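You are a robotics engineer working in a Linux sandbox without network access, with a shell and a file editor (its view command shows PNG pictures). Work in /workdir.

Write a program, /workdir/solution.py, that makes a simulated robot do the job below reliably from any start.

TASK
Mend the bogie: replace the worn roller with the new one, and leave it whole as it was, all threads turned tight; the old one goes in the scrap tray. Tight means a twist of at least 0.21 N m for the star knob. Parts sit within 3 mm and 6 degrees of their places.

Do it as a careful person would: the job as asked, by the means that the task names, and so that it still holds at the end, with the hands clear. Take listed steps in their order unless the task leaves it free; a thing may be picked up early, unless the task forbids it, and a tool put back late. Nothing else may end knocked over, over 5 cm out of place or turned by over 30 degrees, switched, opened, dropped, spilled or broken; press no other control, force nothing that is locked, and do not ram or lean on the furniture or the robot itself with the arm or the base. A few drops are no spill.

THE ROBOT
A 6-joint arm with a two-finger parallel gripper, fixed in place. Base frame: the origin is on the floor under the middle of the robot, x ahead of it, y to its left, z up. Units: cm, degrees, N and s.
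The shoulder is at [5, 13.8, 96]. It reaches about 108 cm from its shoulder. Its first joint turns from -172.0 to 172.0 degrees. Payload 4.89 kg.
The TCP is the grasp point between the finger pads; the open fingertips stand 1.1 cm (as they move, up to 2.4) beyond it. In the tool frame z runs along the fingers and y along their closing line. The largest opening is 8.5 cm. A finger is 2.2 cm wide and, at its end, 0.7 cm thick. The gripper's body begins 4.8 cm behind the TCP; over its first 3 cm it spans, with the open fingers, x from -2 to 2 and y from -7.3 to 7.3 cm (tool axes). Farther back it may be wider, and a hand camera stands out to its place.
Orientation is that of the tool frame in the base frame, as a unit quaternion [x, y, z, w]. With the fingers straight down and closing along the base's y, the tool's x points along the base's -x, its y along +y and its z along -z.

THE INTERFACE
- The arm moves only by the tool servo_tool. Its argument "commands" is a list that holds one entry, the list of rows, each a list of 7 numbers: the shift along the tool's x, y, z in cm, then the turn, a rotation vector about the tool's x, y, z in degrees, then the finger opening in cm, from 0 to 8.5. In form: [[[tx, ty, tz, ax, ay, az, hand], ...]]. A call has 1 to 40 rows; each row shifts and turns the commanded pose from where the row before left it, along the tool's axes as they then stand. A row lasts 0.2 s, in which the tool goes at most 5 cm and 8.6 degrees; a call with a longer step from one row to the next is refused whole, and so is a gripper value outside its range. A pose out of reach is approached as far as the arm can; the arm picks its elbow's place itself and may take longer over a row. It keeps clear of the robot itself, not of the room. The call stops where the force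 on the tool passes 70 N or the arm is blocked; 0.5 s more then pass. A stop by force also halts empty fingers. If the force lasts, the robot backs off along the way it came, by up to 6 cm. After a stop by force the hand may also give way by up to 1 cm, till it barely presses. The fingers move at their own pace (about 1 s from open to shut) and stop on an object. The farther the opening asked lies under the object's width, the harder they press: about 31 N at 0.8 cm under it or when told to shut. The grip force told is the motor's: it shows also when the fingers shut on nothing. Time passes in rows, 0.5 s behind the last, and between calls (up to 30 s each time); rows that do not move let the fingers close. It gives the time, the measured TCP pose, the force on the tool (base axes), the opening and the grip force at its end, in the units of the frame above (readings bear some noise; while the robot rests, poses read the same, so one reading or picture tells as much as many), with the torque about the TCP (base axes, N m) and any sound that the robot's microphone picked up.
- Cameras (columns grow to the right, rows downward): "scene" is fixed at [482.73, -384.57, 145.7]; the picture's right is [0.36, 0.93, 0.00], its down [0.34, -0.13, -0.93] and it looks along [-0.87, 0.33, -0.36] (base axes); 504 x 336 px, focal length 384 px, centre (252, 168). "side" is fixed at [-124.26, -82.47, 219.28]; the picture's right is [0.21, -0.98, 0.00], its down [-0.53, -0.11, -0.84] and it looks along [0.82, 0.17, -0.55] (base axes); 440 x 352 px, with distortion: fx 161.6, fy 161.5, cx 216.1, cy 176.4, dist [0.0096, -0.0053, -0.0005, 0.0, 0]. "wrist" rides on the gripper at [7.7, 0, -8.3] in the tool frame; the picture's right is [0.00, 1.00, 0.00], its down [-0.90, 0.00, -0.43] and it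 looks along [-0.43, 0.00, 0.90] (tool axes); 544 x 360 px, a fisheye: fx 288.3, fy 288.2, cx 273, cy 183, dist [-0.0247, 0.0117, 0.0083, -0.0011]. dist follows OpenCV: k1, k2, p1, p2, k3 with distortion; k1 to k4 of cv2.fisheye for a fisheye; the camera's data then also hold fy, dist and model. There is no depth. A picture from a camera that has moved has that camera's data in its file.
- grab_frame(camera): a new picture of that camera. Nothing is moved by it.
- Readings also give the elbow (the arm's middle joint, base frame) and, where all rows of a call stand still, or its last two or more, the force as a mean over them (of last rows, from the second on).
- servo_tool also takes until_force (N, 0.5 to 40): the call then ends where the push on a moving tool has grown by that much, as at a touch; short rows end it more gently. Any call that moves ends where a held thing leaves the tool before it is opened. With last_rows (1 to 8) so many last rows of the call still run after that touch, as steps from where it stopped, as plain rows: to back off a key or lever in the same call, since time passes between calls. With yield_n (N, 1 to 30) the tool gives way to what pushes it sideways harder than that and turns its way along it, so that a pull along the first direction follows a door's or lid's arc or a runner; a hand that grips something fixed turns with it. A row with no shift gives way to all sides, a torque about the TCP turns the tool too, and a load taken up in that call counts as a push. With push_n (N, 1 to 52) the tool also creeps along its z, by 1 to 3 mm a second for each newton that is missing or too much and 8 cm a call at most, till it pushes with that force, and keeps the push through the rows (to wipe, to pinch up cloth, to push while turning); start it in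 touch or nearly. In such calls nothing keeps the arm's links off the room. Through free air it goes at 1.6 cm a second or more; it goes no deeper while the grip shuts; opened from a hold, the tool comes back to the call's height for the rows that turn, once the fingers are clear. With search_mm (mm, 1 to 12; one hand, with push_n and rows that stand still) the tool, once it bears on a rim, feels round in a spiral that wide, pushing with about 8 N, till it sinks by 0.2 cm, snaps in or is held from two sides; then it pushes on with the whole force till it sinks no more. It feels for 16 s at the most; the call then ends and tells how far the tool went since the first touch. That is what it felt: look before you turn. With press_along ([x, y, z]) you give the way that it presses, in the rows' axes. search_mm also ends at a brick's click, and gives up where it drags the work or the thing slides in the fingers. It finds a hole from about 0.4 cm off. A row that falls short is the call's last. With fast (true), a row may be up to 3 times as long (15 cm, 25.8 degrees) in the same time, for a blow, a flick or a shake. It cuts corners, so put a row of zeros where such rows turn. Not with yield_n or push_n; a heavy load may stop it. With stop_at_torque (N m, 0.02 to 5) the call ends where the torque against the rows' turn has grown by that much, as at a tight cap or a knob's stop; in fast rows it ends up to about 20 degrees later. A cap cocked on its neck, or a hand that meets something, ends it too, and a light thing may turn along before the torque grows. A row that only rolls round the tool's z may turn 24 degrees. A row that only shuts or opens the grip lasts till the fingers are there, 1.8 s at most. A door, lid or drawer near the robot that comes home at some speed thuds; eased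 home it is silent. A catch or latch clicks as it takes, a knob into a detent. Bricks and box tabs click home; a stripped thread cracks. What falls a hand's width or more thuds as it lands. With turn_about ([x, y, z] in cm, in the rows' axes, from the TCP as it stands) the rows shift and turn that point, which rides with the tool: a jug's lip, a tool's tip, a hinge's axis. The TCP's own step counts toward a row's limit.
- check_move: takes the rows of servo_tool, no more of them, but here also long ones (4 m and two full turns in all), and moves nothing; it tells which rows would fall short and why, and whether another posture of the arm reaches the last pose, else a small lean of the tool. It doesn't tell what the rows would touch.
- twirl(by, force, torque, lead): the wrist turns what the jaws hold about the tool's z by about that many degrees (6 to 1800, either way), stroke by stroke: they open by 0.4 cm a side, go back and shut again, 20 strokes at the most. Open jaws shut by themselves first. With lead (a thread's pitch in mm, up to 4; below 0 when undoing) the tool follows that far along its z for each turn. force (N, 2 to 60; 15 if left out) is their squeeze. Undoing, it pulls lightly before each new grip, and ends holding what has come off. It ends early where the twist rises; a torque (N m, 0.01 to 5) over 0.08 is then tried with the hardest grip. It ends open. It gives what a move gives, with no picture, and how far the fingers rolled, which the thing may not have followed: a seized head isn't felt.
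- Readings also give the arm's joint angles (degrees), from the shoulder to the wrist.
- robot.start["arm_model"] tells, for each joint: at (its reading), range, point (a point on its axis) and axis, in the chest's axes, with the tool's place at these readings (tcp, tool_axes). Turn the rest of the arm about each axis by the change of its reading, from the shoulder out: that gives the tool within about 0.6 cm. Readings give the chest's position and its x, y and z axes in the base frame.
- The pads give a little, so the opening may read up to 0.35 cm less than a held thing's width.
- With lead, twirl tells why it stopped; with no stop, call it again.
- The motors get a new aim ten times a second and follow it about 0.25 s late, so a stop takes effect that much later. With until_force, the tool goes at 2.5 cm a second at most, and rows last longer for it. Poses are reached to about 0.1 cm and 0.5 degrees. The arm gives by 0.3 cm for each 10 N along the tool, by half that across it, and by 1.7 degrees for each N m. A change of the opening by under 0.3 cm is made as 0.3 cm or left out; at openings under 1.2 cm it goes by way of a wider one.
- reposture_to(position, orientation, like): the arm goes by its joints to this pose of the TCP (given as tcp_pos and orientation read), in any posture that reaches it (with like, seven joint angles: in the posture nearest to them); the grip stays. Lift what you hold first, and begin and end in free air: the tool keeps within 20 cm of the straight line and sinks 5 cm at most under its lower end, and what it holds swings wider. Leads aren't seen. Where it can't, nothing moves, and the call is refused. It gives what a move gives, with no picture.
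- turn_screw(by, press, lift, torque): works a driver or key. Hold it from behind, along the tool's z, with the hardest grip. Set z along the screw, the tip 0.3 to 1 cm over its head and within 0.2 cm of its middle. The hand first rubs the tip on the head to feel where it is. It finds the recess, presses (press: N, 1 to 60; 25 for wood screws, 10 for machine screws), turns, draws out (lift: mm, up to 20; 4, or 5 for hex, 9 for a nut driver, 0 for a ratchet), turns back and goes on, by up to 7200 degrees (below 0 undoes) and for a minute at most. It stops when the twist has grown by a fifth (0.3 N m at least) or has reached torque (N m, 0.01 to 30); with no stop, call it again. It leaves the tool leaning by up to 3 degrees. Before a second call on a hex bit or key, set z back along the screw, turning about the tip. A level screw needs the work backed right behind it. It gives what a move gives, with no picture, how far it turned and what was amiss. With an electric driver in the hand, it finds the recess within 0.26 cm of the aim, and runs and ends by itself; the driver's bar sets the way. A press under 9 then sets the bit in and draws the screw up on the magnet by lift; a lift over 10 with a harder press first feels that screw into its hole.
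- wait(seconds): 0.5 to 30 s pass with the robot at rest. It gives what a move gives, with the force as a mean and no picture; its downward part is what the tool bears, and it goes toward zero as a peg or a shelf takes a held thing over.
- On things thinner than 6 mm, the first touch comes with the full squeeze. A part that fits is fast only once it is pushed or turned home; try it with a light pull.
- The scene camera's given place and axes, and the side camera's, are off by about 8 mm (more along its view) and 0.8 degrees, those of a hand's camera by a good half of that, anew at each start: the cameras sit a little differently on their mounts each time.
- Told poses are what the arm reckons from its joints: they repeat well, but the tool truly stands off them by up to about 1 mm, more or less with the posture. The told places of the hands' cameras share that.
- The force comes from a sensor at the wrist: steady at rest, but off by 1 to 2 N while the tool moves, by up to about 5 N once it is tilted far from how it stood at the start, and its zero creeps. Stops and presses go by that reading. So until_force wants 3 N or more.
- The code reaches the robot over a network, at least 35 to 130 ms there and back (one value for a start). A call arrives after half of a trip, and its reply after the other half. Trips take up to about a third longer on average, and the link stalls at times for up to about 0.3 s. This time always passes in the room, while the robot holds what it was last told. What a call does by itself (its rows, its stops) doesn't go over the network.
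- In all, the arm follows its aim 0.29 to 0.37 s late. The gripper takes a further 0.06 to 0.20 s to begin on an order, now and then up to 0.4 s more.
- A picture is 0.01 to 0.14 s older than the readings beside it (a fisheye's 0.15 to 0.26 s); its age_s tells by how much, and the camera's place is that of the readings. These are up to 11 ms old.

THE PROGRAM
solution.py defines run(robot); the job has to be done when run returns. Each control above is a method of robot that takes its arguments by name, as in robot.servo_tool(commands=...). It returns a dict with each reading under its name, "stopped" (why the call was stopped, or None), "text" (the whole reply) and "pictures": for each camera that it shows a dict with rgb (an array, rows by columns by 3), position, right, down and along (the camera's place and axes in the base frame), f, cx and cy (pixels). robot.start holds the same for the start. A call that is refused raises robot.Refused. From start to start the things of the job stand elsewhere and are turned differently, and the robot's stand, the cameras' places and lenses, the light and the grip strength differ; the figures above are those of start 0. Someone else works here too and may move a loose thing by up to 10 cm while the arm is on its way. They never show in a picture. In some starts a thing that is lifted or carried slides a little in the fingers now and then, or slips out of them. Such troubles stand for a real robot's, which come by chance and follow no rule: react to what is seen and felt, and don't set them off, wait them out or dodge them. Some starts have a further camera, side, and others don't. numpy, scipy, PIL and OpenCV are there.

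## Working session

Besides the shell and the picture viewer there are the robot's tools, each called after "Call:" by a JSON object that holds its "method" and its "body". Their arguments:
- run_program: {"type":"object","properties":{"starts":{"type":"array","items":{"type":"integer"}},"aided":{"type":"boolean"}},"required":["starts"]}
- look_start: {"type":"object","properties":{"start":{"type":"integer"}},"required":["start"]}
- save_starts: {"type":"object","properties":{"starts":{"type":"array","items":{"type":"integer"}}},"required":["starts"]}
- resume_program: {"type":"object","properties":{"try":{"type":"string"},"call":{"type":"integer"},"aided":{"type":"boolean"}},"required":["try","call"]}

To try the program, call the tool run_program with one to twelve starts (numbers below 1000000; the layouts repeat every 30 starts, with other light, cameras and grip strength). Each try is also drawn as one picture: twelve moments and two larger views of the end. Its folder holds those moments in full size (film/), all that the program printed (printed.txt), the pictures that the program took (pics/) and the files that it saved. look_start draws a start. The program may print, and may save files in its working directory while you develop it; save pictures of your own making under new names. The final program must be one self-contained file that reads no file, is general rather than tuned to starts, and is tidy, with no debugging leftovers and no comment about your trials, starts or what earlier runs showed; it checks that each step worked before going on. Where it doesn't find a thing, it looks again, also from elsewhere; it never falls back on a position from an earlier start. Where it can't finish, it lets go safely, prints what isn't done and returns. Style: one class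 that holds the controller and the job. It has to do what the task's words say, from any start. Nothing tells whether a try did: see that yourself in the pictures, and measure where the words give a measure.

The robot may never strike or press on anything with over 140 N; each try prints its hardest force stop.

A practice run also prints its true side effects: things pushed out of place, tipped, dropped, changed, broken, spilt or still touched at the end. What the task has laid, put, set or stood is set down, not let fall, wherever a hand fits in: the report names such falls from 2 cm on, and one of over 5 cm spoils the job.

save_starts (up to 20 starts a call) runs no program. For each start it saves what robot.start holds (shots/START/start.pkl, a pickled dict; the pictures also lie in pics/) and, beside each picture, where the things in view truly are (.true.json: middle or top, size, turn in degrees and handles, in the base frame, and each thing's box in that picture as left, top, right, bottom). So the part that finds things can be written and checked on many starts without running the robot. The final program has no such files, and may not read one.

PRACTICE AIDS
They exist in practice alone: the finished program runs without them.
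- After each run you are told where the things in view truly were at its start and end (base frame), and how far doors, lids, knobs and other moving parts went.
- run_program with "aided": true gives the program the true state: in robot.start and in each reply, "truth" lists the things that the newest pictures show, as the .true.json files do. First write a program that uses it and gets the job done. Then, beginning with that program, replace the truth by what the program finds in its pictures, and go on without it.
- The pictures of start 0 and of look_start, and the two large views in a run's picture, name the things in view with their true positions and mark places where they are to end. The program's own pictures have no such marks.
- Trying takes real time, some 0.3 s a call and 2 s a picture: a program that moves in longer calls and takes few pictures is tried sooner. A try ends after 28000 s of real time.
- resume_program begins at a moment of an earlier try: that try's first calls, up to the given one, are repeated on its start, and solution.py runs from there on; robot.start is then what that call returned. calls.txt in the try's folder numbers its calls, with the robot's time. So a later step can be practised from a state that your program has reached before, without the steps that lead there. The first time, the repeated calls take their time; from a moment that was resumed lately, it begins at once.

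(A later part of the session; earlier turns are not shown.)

View /workdir/pics/m.png

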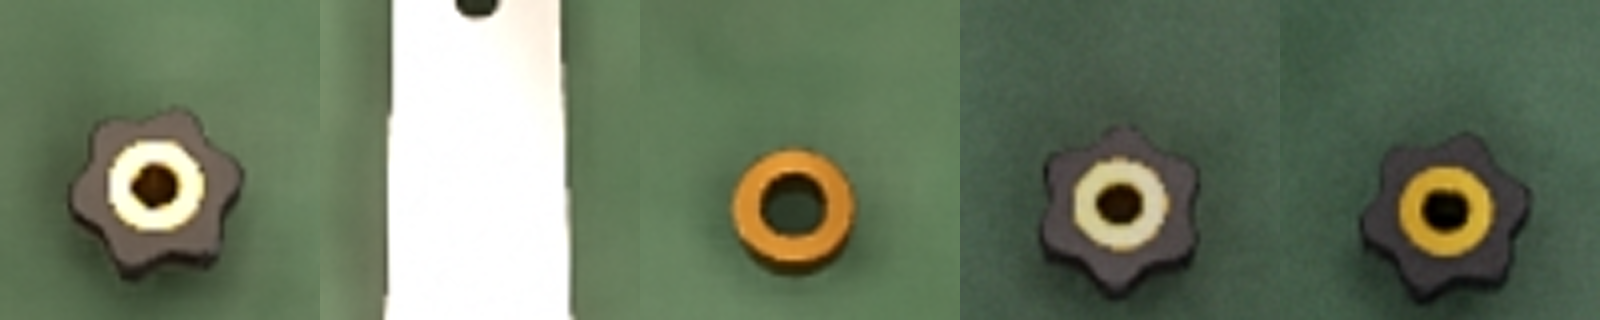

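```bash
cd /workdir && cat -n main.py | sed -n 1,380p
```

```text
     1	"""Replaces the worn roller of the bogie, guided by the wrist camera and the force sensor.
     2	
     3	Lengths are in cm and angles in degrees. A part's place is the middle of its underside. A yaw is a
     4	heading over the bench; the hand's yaw is the heading along which its camera looks.
     5	"""
     6	import cv2
     7	import numpy as np
     8	from scipy import ndimage
     9	from scipy.optimize import least_squares
    10	from scipy.spatial.transform import Rotation as Rot
    11	
    12	UP = np.array([0.0, 0.0, 1.0])
    13	MAT_RGB = np.array([80, 100, 78], np.float32)
    14	BENCH_GUESS = 74.0        # refined by touch
    15	TRAVEL = 15.0             # height of the TCP over the bench at which a held part clears the bogie
    16	POST_X, STUD_TOP, LEAD = 4.6, 8.2, 0.125
    17	WRIST_END = 165.0         # the last joint is used from minus this to plus this
    18	TWIST_AIM, TWIST_LEAST = 0.31, 0.25
    19	MAP_HALF, MAP_STEP = 110.0, 0.5
    20	
    21	# Colour keys of edges: weights on (inside - outside). ANY takes any contrast.
    22	ANY, LIGHT, DARK = (0, 0, 0), (1 / 3, 1 / 3, 1 / 3), (-1 / 3, -1 / 3, -1 / 3)
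    23	WHITE, STEEL, BRASS = (0.5, 0, 0.5), (0, 0.3, 0.7), (0.7, 0.3, -0.6)
    24	
    25	
    26	def heading(yaw):
    27	    return np.array([np.cos(np.radians(yaw)), np.sin(np.radians(yaw)), 0.0])
    28	
    29	
    30	def bearing(vector):
    31	    return np.degrees(np.arctan2(vector[1], vector[0]))
    32	
    33	
    34	def wrap(angle, period=360):
    35	    return (angle + period / 2) % period - period / 2
    36	
    37	
    38	def spin(yaw):
    39	    return Rot.from_euler("z", yaw, degrees=True)
    40	
    41	
    42	def fingers_down(yaw):
    43	    return spin(yaw) * Rot.from_quat([0, 1, 0, 0])
    44	
    45	
    46	def tip_length(gap):
    47	    """How far the fingertips stand beyond the TCP."""
    48	    return float(np.interp(gap, [1.5, 2.45, 3.3, 4.5, 5.5, 7, 8.5], [2.38, 2.33, 2.28, 2.12, 1.96, 1.6, 1.05]))
    49	
    50	
    51	def box(xs, ys, zs):
    52	    return np.array([[x, y, z] for x in xs for y in ys for z in zs], float)
    53	
    54	
    55	def box_distance(points, place, yaw, half_size):
    56	    """Signed distance over the bench from points to a rectangle."""
    57	    offset = points[..., :2] - place[:2]
    58	    beyond = np.abs(offset @ np.array([heading(yaw)[:2], heading(yaw + 90)[:2]]).T) - half_size
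    59	    return np.linalg.norm(np.maximum(beyond, 0), axis=-1) + np.minimum(beyond.max(axis=-1), 0)
    60	
    61	
    62	def level_grid(centre, half, step):
    63	    """Points of a level square; x grows along the columns and y along the rows."""
    64	    ticks = step * np.arange(-round(half / step), round(half / step) + 1)
    65	    x, y = np.meshgrid(ticks, ticks)
    66	    return centre + np.stack([x, y, 0 * x], axis=-1)
    67	
    68	
    69	def ring(radius, z, count, colour=ANY, wall=0, centre=(0, 0)):
    70	    """Edge samples round a circle: point, outward normal, colour key and wall rule.
    71	
    72	    A sample with wall 1 counts only where its wall faces the camera, one with -1 where it faces away."""
    73	    out = np.array([heading(angle) for angle in np.arange(count) * 360 / count])
    74	    return np.hstack([radius * out + [*centre, z], out, np.tile([*colour, wall], (count, 1))])
    75	
    76	
    77	def frame(length, width, z, step, colour=ANY, wall=0):
    78	    """Edge samples round a rectangle, laid out as in ring."""
    79	    rows = []
    80	    for side in (-1, 1):
    81	        rows += [[x, side * width / 2, z, 0, side, 0, *colour, wall]
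    82	                 for x in np.linspace(0.4 - length / 2, length / 2 - 0.4, int(length / step))]
    83	        rows += [[side * length / 2, y, z, side, 0, 0, *colour, wall]
    84	                 for y in np.linspace(0.4 - width / 2, width / 2 - 0.4, int(1.5 * width / step))]
    85	    return np.array(rows)
    86	
    87	
    88	def drum(radius, bottom, top, centre=(0, 0)):
    89	    return np.vstack([ring(radius, z, 16, centre=centre)[:, :3] for z in (bottom, top)])
    90	
    91	
    92	def hand_solids(gap):
    93	    """Convex pieces of the gripper, in the tool frame."""
    94	    tip, half = tip_length(gap), gap / 2
    95	    solids = [box((-2.2, 2.2), (-4, 4), (-8, -6.6))]
    96	    for side in (-1, 1):
    97	        solids.append(box((-1.2, 1.2), side * np.array([half, half + 1]), (tip + 0.1, tip - 4)))
    98	        solids.append(np.vstack([box((-1.5, 1.5), side * np.array([half + 0.4, half + 3.2]), (tip - 4,)),
    99	                                 box((-2, 2), side * np.array([0.8, 7]), (-7.5,))]))
   100	    return solids
   101	
   102	
   103	# What the things are like. bands: the shade seen between two distances from the core rectangle, at the
   104	# height of the top. seat: height of the underside over the bench when mounted. grip: height of the
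   105	# fingertips over the underside.
   106	BEARING = np.vstack([ring(0.86, 3, 32, LIGHT), ring(1.29, 3, 40, DARK), ring(1.64, 3, 48, STEEL)])
   107	KINDS = {
   108	    "base": dict(height=1.2, core=(10, 3.8), radius=0,
   109	                 bands=[("white", -1.2, -0.2), ("thing", -9, -0.2), ("tinted", -9, -1.5), ("mat", 0.7, 2), ("mat", 2, 4)],
   110	                 edges=np.vstack([frame(20, 7.6, 1.2, 1, WHITE, -1)] + [
   111	                     ring(0.41, 1.2, 16, DARK, centre=(x, y)) for x in (-8.7, 8.7) for y in (-2.4, 2.4)])),
   112	    "tray": dict(height=3.2, core=(8, 6), radius=0,
   113	                 bands=[("red", -9, -0.2), ("red", -1.2, -0.2), ("mat", 0.5, 3)]),
   114	    "knob": dict(height=1.6, core=(0, 0), radius=1.65, width=3.3, seat=7.3, grip=0.35,
   115	                 bands=[("brass", 0.5, 0.85), ("dark", 1.05, 1.4)], edges=ring(0.915, 1.6, 48, BRASS)),
   116	    "plate": dict(height=0.8, core=(7, 1.8), radius=0, width=3.6, seat=6.5, grip=0.15,
   117	                  bands=[("grey", -9, -0.1), ("grey", -0.5, -0.1), ("mat", 0.4, 1.4)],
   118	                  edges=np.vstack([frame(14, 3.6, 0.8, 0.5, wall=-1), frame(14, 3.6, 0, 0.5, wall=1)] + [
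   119	                      ring(0.52, 0.8, 32, centre=(x, 0)) for x in (-POST_X, POST_X)])),
   120	    "spacer": dict(height=1.1, core=(0, 0), radius=1.2, width=2.4, seat=5.3, grip=0.17,
   121	                   bands=[("brass", 0.7, 0.95), ("brass", 0.95, 1.15), ("mat", 1.4, 1.9)],
   122	                   edges=np.vstack([ring(1.19, 1.1, 48), ring(1.19, 0, 48, wall=1), ring(0.66, 1.1, 32)])),
   123	    "roller": dict(height=3.0, core=(0, 0), radius=2.75, width=5.5, seat=2.3, grip=0.5,
   124	                   bands=[("orange", 1.9, 2.5), ("grey", 0, 1.5), ("mat", 4, 5)], edges=BEARING),
   125	    "worn": dict(height=3.0, core=(0, 0), radius=2.75, width=5.5, seat=2.3, grip=0.5,
   126	                 bands=[("brown", 1.9, 2.5), ("grey", 0, 1.5)], edges=BEARING),
   127	}
   128	KNOB_DISCS = np.vstack([ring(0.915, 8.9, 32, BRASS, centre=(x, 0)) for x in (-POST_X, POST_X)])
   129	STACK = [box((-7.2, 7.2), (-2, 2), (6.4, 7.4))] + [
   130	    drum(*size, centre=(x, 0)) for x in (-POST_X, POST_X) for size in ((2.95, 2.1, 5.5), (1.85, 7.3, 9))]
   131	
   132	
   133	def balance(rgb):
   134	    """Scales the colours so that the green mat always looks the same."""
   135	    rgb = rgb.astype(np.float32)
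   136	    pixels = rgb[::4, ::4].reshape(-1, 3)
   137	    r, g, b = pixels.T
   138	    mat = (g > 1.08 * r) & (g > 1.08 * b) & (g > 30)
   139	    return rgb * (MAT_RGB / np.median(pixels[mat], axis=0)) if mat.sum() > 200 else rgb
   140	
   141	
   142	def shades(rgb):
   143	    r, g, b = np.moveaxis(rgb + 1, -1, 0)
   144	    mat = (g > 1.12 * r) & (g > 1.12 * b) & (g > 25)
   145	    return {"mat": mat, "thing": ~mat,
   146	            "grey": ~mat & (b > 0.6 * r),
   147	            "tinted": ndimage.maximum_filter(~mat & ((b < 0.6 * r) | (g < 80)), 5),
   148	            "white": ~mat & (b > 0.75 * r) & (g > 115),
   149	            "dark": ~mat & (b > 0.6 * r) & (r < 110),
   150	            "red": (g < 0.58 * r) & (b > 0.66 * g) & (r > 70),
   151	            "orange": (g < 0.86 * r) & (b < 0.82 * g) & (g > 0.4 * r) & (r > 115),
   152	            "brass": (g < 0.97 * r) & (g > 0.5 * r) & (b < 0.66 * g) & (r > 60),
   153	            "brown": (g < 0.86 * r) & (g > 0.55 * r) & (b < 0.9 * g) & (r < 135)}
   154	
   155	
   156	def project(view, points, mount):
   157	    """Pixels of points in a fisheye view; mount corrects the camera's told place and axes."""
   158	    axes = np.stack([view["right"], view["down"], view["along"]], axis=1)
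   159	    q = ((points - view["position"]) @ axes - mount[:3]) @ Rot.from_rotvec(mount[3:]).as_matrix()
   160	    radius = np.hypot(q[..., 0], q[..., 1]) + 1e-9
   161	    angle = np.arctan2(radius, q[..., 2])
   162	    scale = angle * np.polyval([*view["dist"][::-1], 1], np.minimum(angle, 1.5) ** 2) / radius
   163	    return np.stack([view["cx"] + view["f"] * scale * q[..., 0],
   164	                     view["cy"] + view["fy"] * scale * q[..., 1]], axis=-1)
   165	
   166	
   167	def sample(image, uv):
   168	    uv = uv.astype(np.float32)
   169	    return cv2.remap(image, uv[..., 0], uv[..., 1], cv2.INTER_LINEAR)
   170	
   171	
   172	def shadow(view, solids, mount):
   173	    """Mask of the pixels that convex solids cover, and of the picture's border."""
   174	    mask = np.ones(view["rgb"].shape[:2], np.uint8)
   175	    mask[5:-5, 5:-5] = 0
   176	    for solid in solids:
   177	        cv2.fillConvexPoly(mask, cv2.convexHull(np.round(project(view, solid, mount)).astype(np.int32)), 1)
   178	    return mask
   179	
   180	
   181	def visible(hidden, uv):
   182	    height, width = hidden.shape
   183	    return hidden[np.clip(uv[..., 1], 0, height - 1).astype(int), np.clip(uv[..., 0], 0, width - 1).astype(int)] == 0
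   184	
   185	
   186	def match(view, edges, hidden, place, rot, mount, span):
   187	    """Pairs the visible edge samples with edges in the picture, up to span pixels away.
   188	
   189	    Gives the paired samples, the pixels found, their normals and the count of visible samples."""
   190	    points, out = place + rot.apply(edges[:, :3]), rot.apply(edges[:, 3:6])
   191	    uv = project(view, points, mount)
   192	    tangent = project(view, points + 0.02 * np.cross(rot.apply(UP), out), mount) - uv
   193	    normal = tangent[:, ::-1] * [1, -1] / np.linalg.norm(tangent, axis=1, keepdims=True)
   194	    normal *= np.sign(np.sum(normal * (project(view, points + 0.02 * out, mount) - uv), axis=1))[:, None]
   195	    seen = visible(hidden, uv) & (edges[:, 9] * np.sum(out * (view["position"] - points), axis=1) >= 0)
   196	    edges, uv, normal = edges[seen], uv[seen], normal[seen]
   197	    if not seen.any():
   198	        return edges[:, :3], uv, normal, 0
   199	    steps = np.arange(-1.5 * span - 3, 1.5 * span + 3.1, 0.5)
   200	    lines = uv[:, None] + steps[:, None] * normal[:, None]
   201	    sideways = normal[:, None, ::-1] * [1, -1]
   202	    profile = sum(sample(view["rgb"], lines + k * sideways) for k in (-0.8, 0, 0.8)) / 3
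   203	    drop = -2 * ndimage.gaussian_filter1d(profile, 1.4, axis=1, order=1, mode="nearest")
   204	    key = edges[:, None, 6:9]
   205	    strength = np.where(key.any(axis=2), np.maximum(np.sum(drop * key, axis=2), 0),
   206	                        np.linalg.norm(drop, axis=2) / np.sqrt(3))
   207	    rows = np.arange(len(uv))
   208	    shifts = level_grid(np.zeros(3), span, 0.5).reshape(-1, 3)[:, :2]
   209	    index = np.round((shifts @ normal.T - steps[0]) * 2).astype(int)
   210	    merit = strength / (strength.max(axis=1, keepdims=True) + 6)
   211	    best = index[np.argmax(merit[rows, index].mean(axis=1) - 0.002 * np.hypot(*shifts.T))]
   212	    near = np.abs(np.arange(len(steps)) - best[:, None]) <= 4
   213	    peak = np.clip(np.argmax(strength * near, axis=1), 1, len(steps) - 2)
   214	    left, top, right = (strength[rows, peak + k] for k in (-1, 0, 1))
   215	    good = (top > 3) & (top >= left) & (top >= right)
   216	    offset = steps[peak] + 0.25 * (right - left) / np.maximum(2 * top - left - right, 1e-6)
   217	    return edges[good, :3], (uv + offset[:, None] * normal)[good], normal[good], len(uv)
   218	
   219	
   220	def fit(sights, place, rot, slack, mount, mount_slack=(0,) * 6, span=6):
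   221	    """Fits a thing's pose, and the camera's mount if that is given slack, to its edges.
   222	
   223	    sights holds (view, edge samples, hidden pixels). slack says how far the thing may shift and turn
   224	    along its own axes. Gives place, turn, mount and the share of the visible samples that fit."""
   225	    scale = np.concatenate([slack, mount_slack])
   226	    free = scale > 0
   227	
   228	    def unpack(values):
   229	        change = np.zeros(12)
   230	        change[free] = values * scale[free]
   231	        return place + rot.apply(change[:3]), rot * Rot.from_rotvec(change[3:6], degrees=True), mount + change[6:]
   232	
   233	    def misfit(values):
   234	        at, turn, camera = unpack(values)
   235	        return np.concatenate([np.sum((project(sight[0], at + turn.apply(local), camera) - uv) * normal, axis=1)
   236	                               for sight, (local, uv, normal, _) in zip(sights, pairs) if len(local)])
   237	
   238	    def cost(values):
   239	        error = misfit(values)
   240	        return np.concatenate([np.sign(error) * np.sqrt(np.log1p((error / soft) ** 2)), values])
   241	
   242	    values = np.zeros(free.sum())
   243	    for reach, soft in ((span, 3.0), (3, 1.0), (1, 0.6)):
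   244	        pairs = [match(*sight, *unpack(values), reach) for sight in sights]
   245	        if sum(len(pair[0]) for pair in pairs) < 12:
   246	            return place, rot, mount, 0.0
   247	        values = least_squares(cost, values, method="lm", xtol=1e-4, ftol=1e-4).x
   248	    return *unpack(values), np.sum(np.abs(misfit(values)) < 1) / sum(pair[3] for pair in pairs)
   249	
   250	
   251	class Mender:
   252	    """The controller and the job."""
   253	
   254	    def __init__(self, robot):
   255	        self.robot = robot
   256	        self.state = robot.start
   257	        self.opening = 8.5
   258	        self.mount = np.zeros(6)
   259	        self.bench = BENCH_GUESS
   260	        self.mat = None      # map of the bare bench
   261	        self.things = {}     # name: kind, place, yaw and, for the bogie's parts, post and whether mounted
   262	        self.held = None     # name of the part in the fingers
   263	        self.hold = None     # how it lies there
   264	
   265	    # ---- Readings ----
   266	
   267	    @property
   268	    def tcp(self):
   269	        return np.array(self.state["tcp_pos"], float)
   270	
   271	    @property
   272	    def rot(self):
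   273	        return Rot.from_quat(self.state["orientation"])
   274	
   275	    @property
   276	    def yaw(self):
   277	        """The hand's yaw, counted on through the range of the last joint."""
   278	        joints = self.state["joint angles"]
   279	        rough = joints[0] - joints[-1]
   280	        return rough + wrap(bearing(self.rot.apply([0, 1, 0])) - 90 - rough)
   281	
   282	    @property
   283	    def lean(self):
   284	        return (self.rot * fingers_down(self.yaw).inv()).as_rotvec(degrees=True)
   285	
   286	    def rest_yaw(self, place):
   287	        """The yaw at which the last joint stands in the middle of its range, with the hand at place."""
   288	        offset = place[:2] - [6, 0]
   289	        return bearing(offset) - np.degrees(np.arcsin(13.4 / max(np.linalg.norm(offset), 20)))
   290	
   291	    def usable_yaw(self, yaw, place):
   292	        rest = self.rest_yaw(place)
   293	        return rest + np.clip(wrap(yaw - rest), -WRIST_END, WRIST_END)
   294	
   295	    def reaching_lean(self, place):
   296	        """The outward lean of the tool that a far place calls for."""
   297	        offset = place * [1, 1, 0] - [6, 0, 0]
   298	        excess = np.linalg.norm(offset) - np.interp(place[2], [80, 86, 98, 110], [90.5, 89.5, 87, 81.5])
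   299	        return np.cross(offset, UP) / np.linalg.norm(offset) * np.clip(2.5 * excess, 0, 25)
   300	
   301	    # ---- Moving ----
   302	
   303	    def servo(self, rows, opening=None, **options):
   304	        """Runs rows of shift and turn, after setting the fingers. Gives why it stopped, if it did."""
   305	        if opening is not None and opening != self.opening:
   306	            self.opening = opening
   307	            rows = [np.zeros(6), *rows]
   308	        commands = [[[*map(float, row), float(self.opening)] for row in rows]]
   309	        self.state = self.robot.servo_tool(commands=commands, **options)
   310	        if self.held and not self.gripping(self.held):
   311	            self.lose()
   312	            raise RuntimeError("it slipped out of the fingers")
   313	        return self.state["stopped"]
   314	
   315	    def gripping(self, name):
   316	        return -0.4 < self.state["finger_gap"] - self.kind(name)["width"] < 0.25
   317	
   318	    def grip(self, opening):
   319	        self.opening = opening
   320	        self.servo([np.zeros(6)])
   321	
   322	    def go(self, place, yaw=None, lean=None, opening=None, still=0):
   323	        """Moves through free air."""
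   324	        first_yaw, first_lean, shift = self.yaw, self.lean, place - self.tcp
   325	        yaw = first_yaw if yaw is None else yaw
   326	        lean = self.reaching_lean(place) if lean is None else lean
   327	        turning = abs(yaw - first_yaw) + np.linalg.norm(lean - first_lean)
   328	        count = int(max(1, np.ceil(np.linalg.norm(shift) / 5), np.ceil(turning / 24)))
   329	        rows, rot = [], self.rot
   330	        for share in np.arange(1, count + 1) / count:
   331	            then = (Rot.from_rotvec(first_lean + share * (lean - first_lean), degrees=True)
   332	                    * fingers_down(first_yaw + share * (yaw - first_yaw)))
   333	            rows.append([*rot.inv().apply(shift / count), *(rot.inv() * then).as_rotvec(degrees=True)])
   334	            rot = then
   335	        stopped = self.servo(rows + [np.zeros(6)] * still, opening, fast=True)
   336	        if np.linalg.norm(place - self.tcp) > 1.0:
   337	            raise RuntimeError(f"the hand did not get where it was sent ({stopped})")
   338	
   339	    def settle(self, place, yaw=None, lean=None, within=0.05):
   340	        """Moves, then corrects until the hand stands close enough over place."""
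   341	        yaw = self.yaw if yaw is None else yaw
   342	        for _ in range(6):
   343	            self.go(place, yaw, lean)
   344	            if np.linalg.norm((place - self.tcp)[:2]) <= within and abs(yaw - self.yaw) < 0.5:
   345	                break
   346	
   347	    def feel(self, z, step, force=5):
   348	        """Moves straight up or down to a height. True if it met something on the way."""
   349	        while abs(z - self.tcp[2]) > 0.02:
   350	            shift = np.clip(z - self.tcp[2], -38 * step, 38 * step)
   351	            count = int(np.ceil(abs(shift) / step))
   352	            row = [*self.rot.inv().apply(UP * shift / count), 0, 0, 0]
   353	            if self.servo([row] * count, until_force=force):
   354	                return True
   355	            if count < 38:
   356	                break
   357	        return False
   358	
   359	    def twist(self, angle, step, opening=None, **options):
   360	        """Turns about the tool's axis, following the thread; a positive angle screws in."""
   361	        count = int(np.ceil(abs(angle) / step))
   362	        return self.servo([[0, 0, LEAD * angle / 360 / count, 0, 0, angle / count]] * count, opening, **options)
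   363	
   364	    def rise(self):
   365	        if self.tcp[2] < self.bench + TRAVEL - 0.5:
   366	            self.go(np.array([*self.tcp[:2], self.bench + TRAVEL]))
   367	
   368	    def travel(self, place, yaw, height=TRAVEL, opening=None):
   369	        """Brings the hand over a place, ready for a picture."""
   370	        self.rise()
   371	        place = np.array([*place[:2], self.bench + height])
   372	        self.go(place, self.usable_yaw(yaw, place), opening=opening, still=2)
   373	
   374	    # ---- Seeing ----
   375	
   376	    def kind(self, name):
   377	        return KINDS[self.things[name]["kind"]]
   378	
   379	    def look(self):
   380	        view = dict(self.robot.grab_frame(camera="wrist")["pictures"]["wrist"])
```

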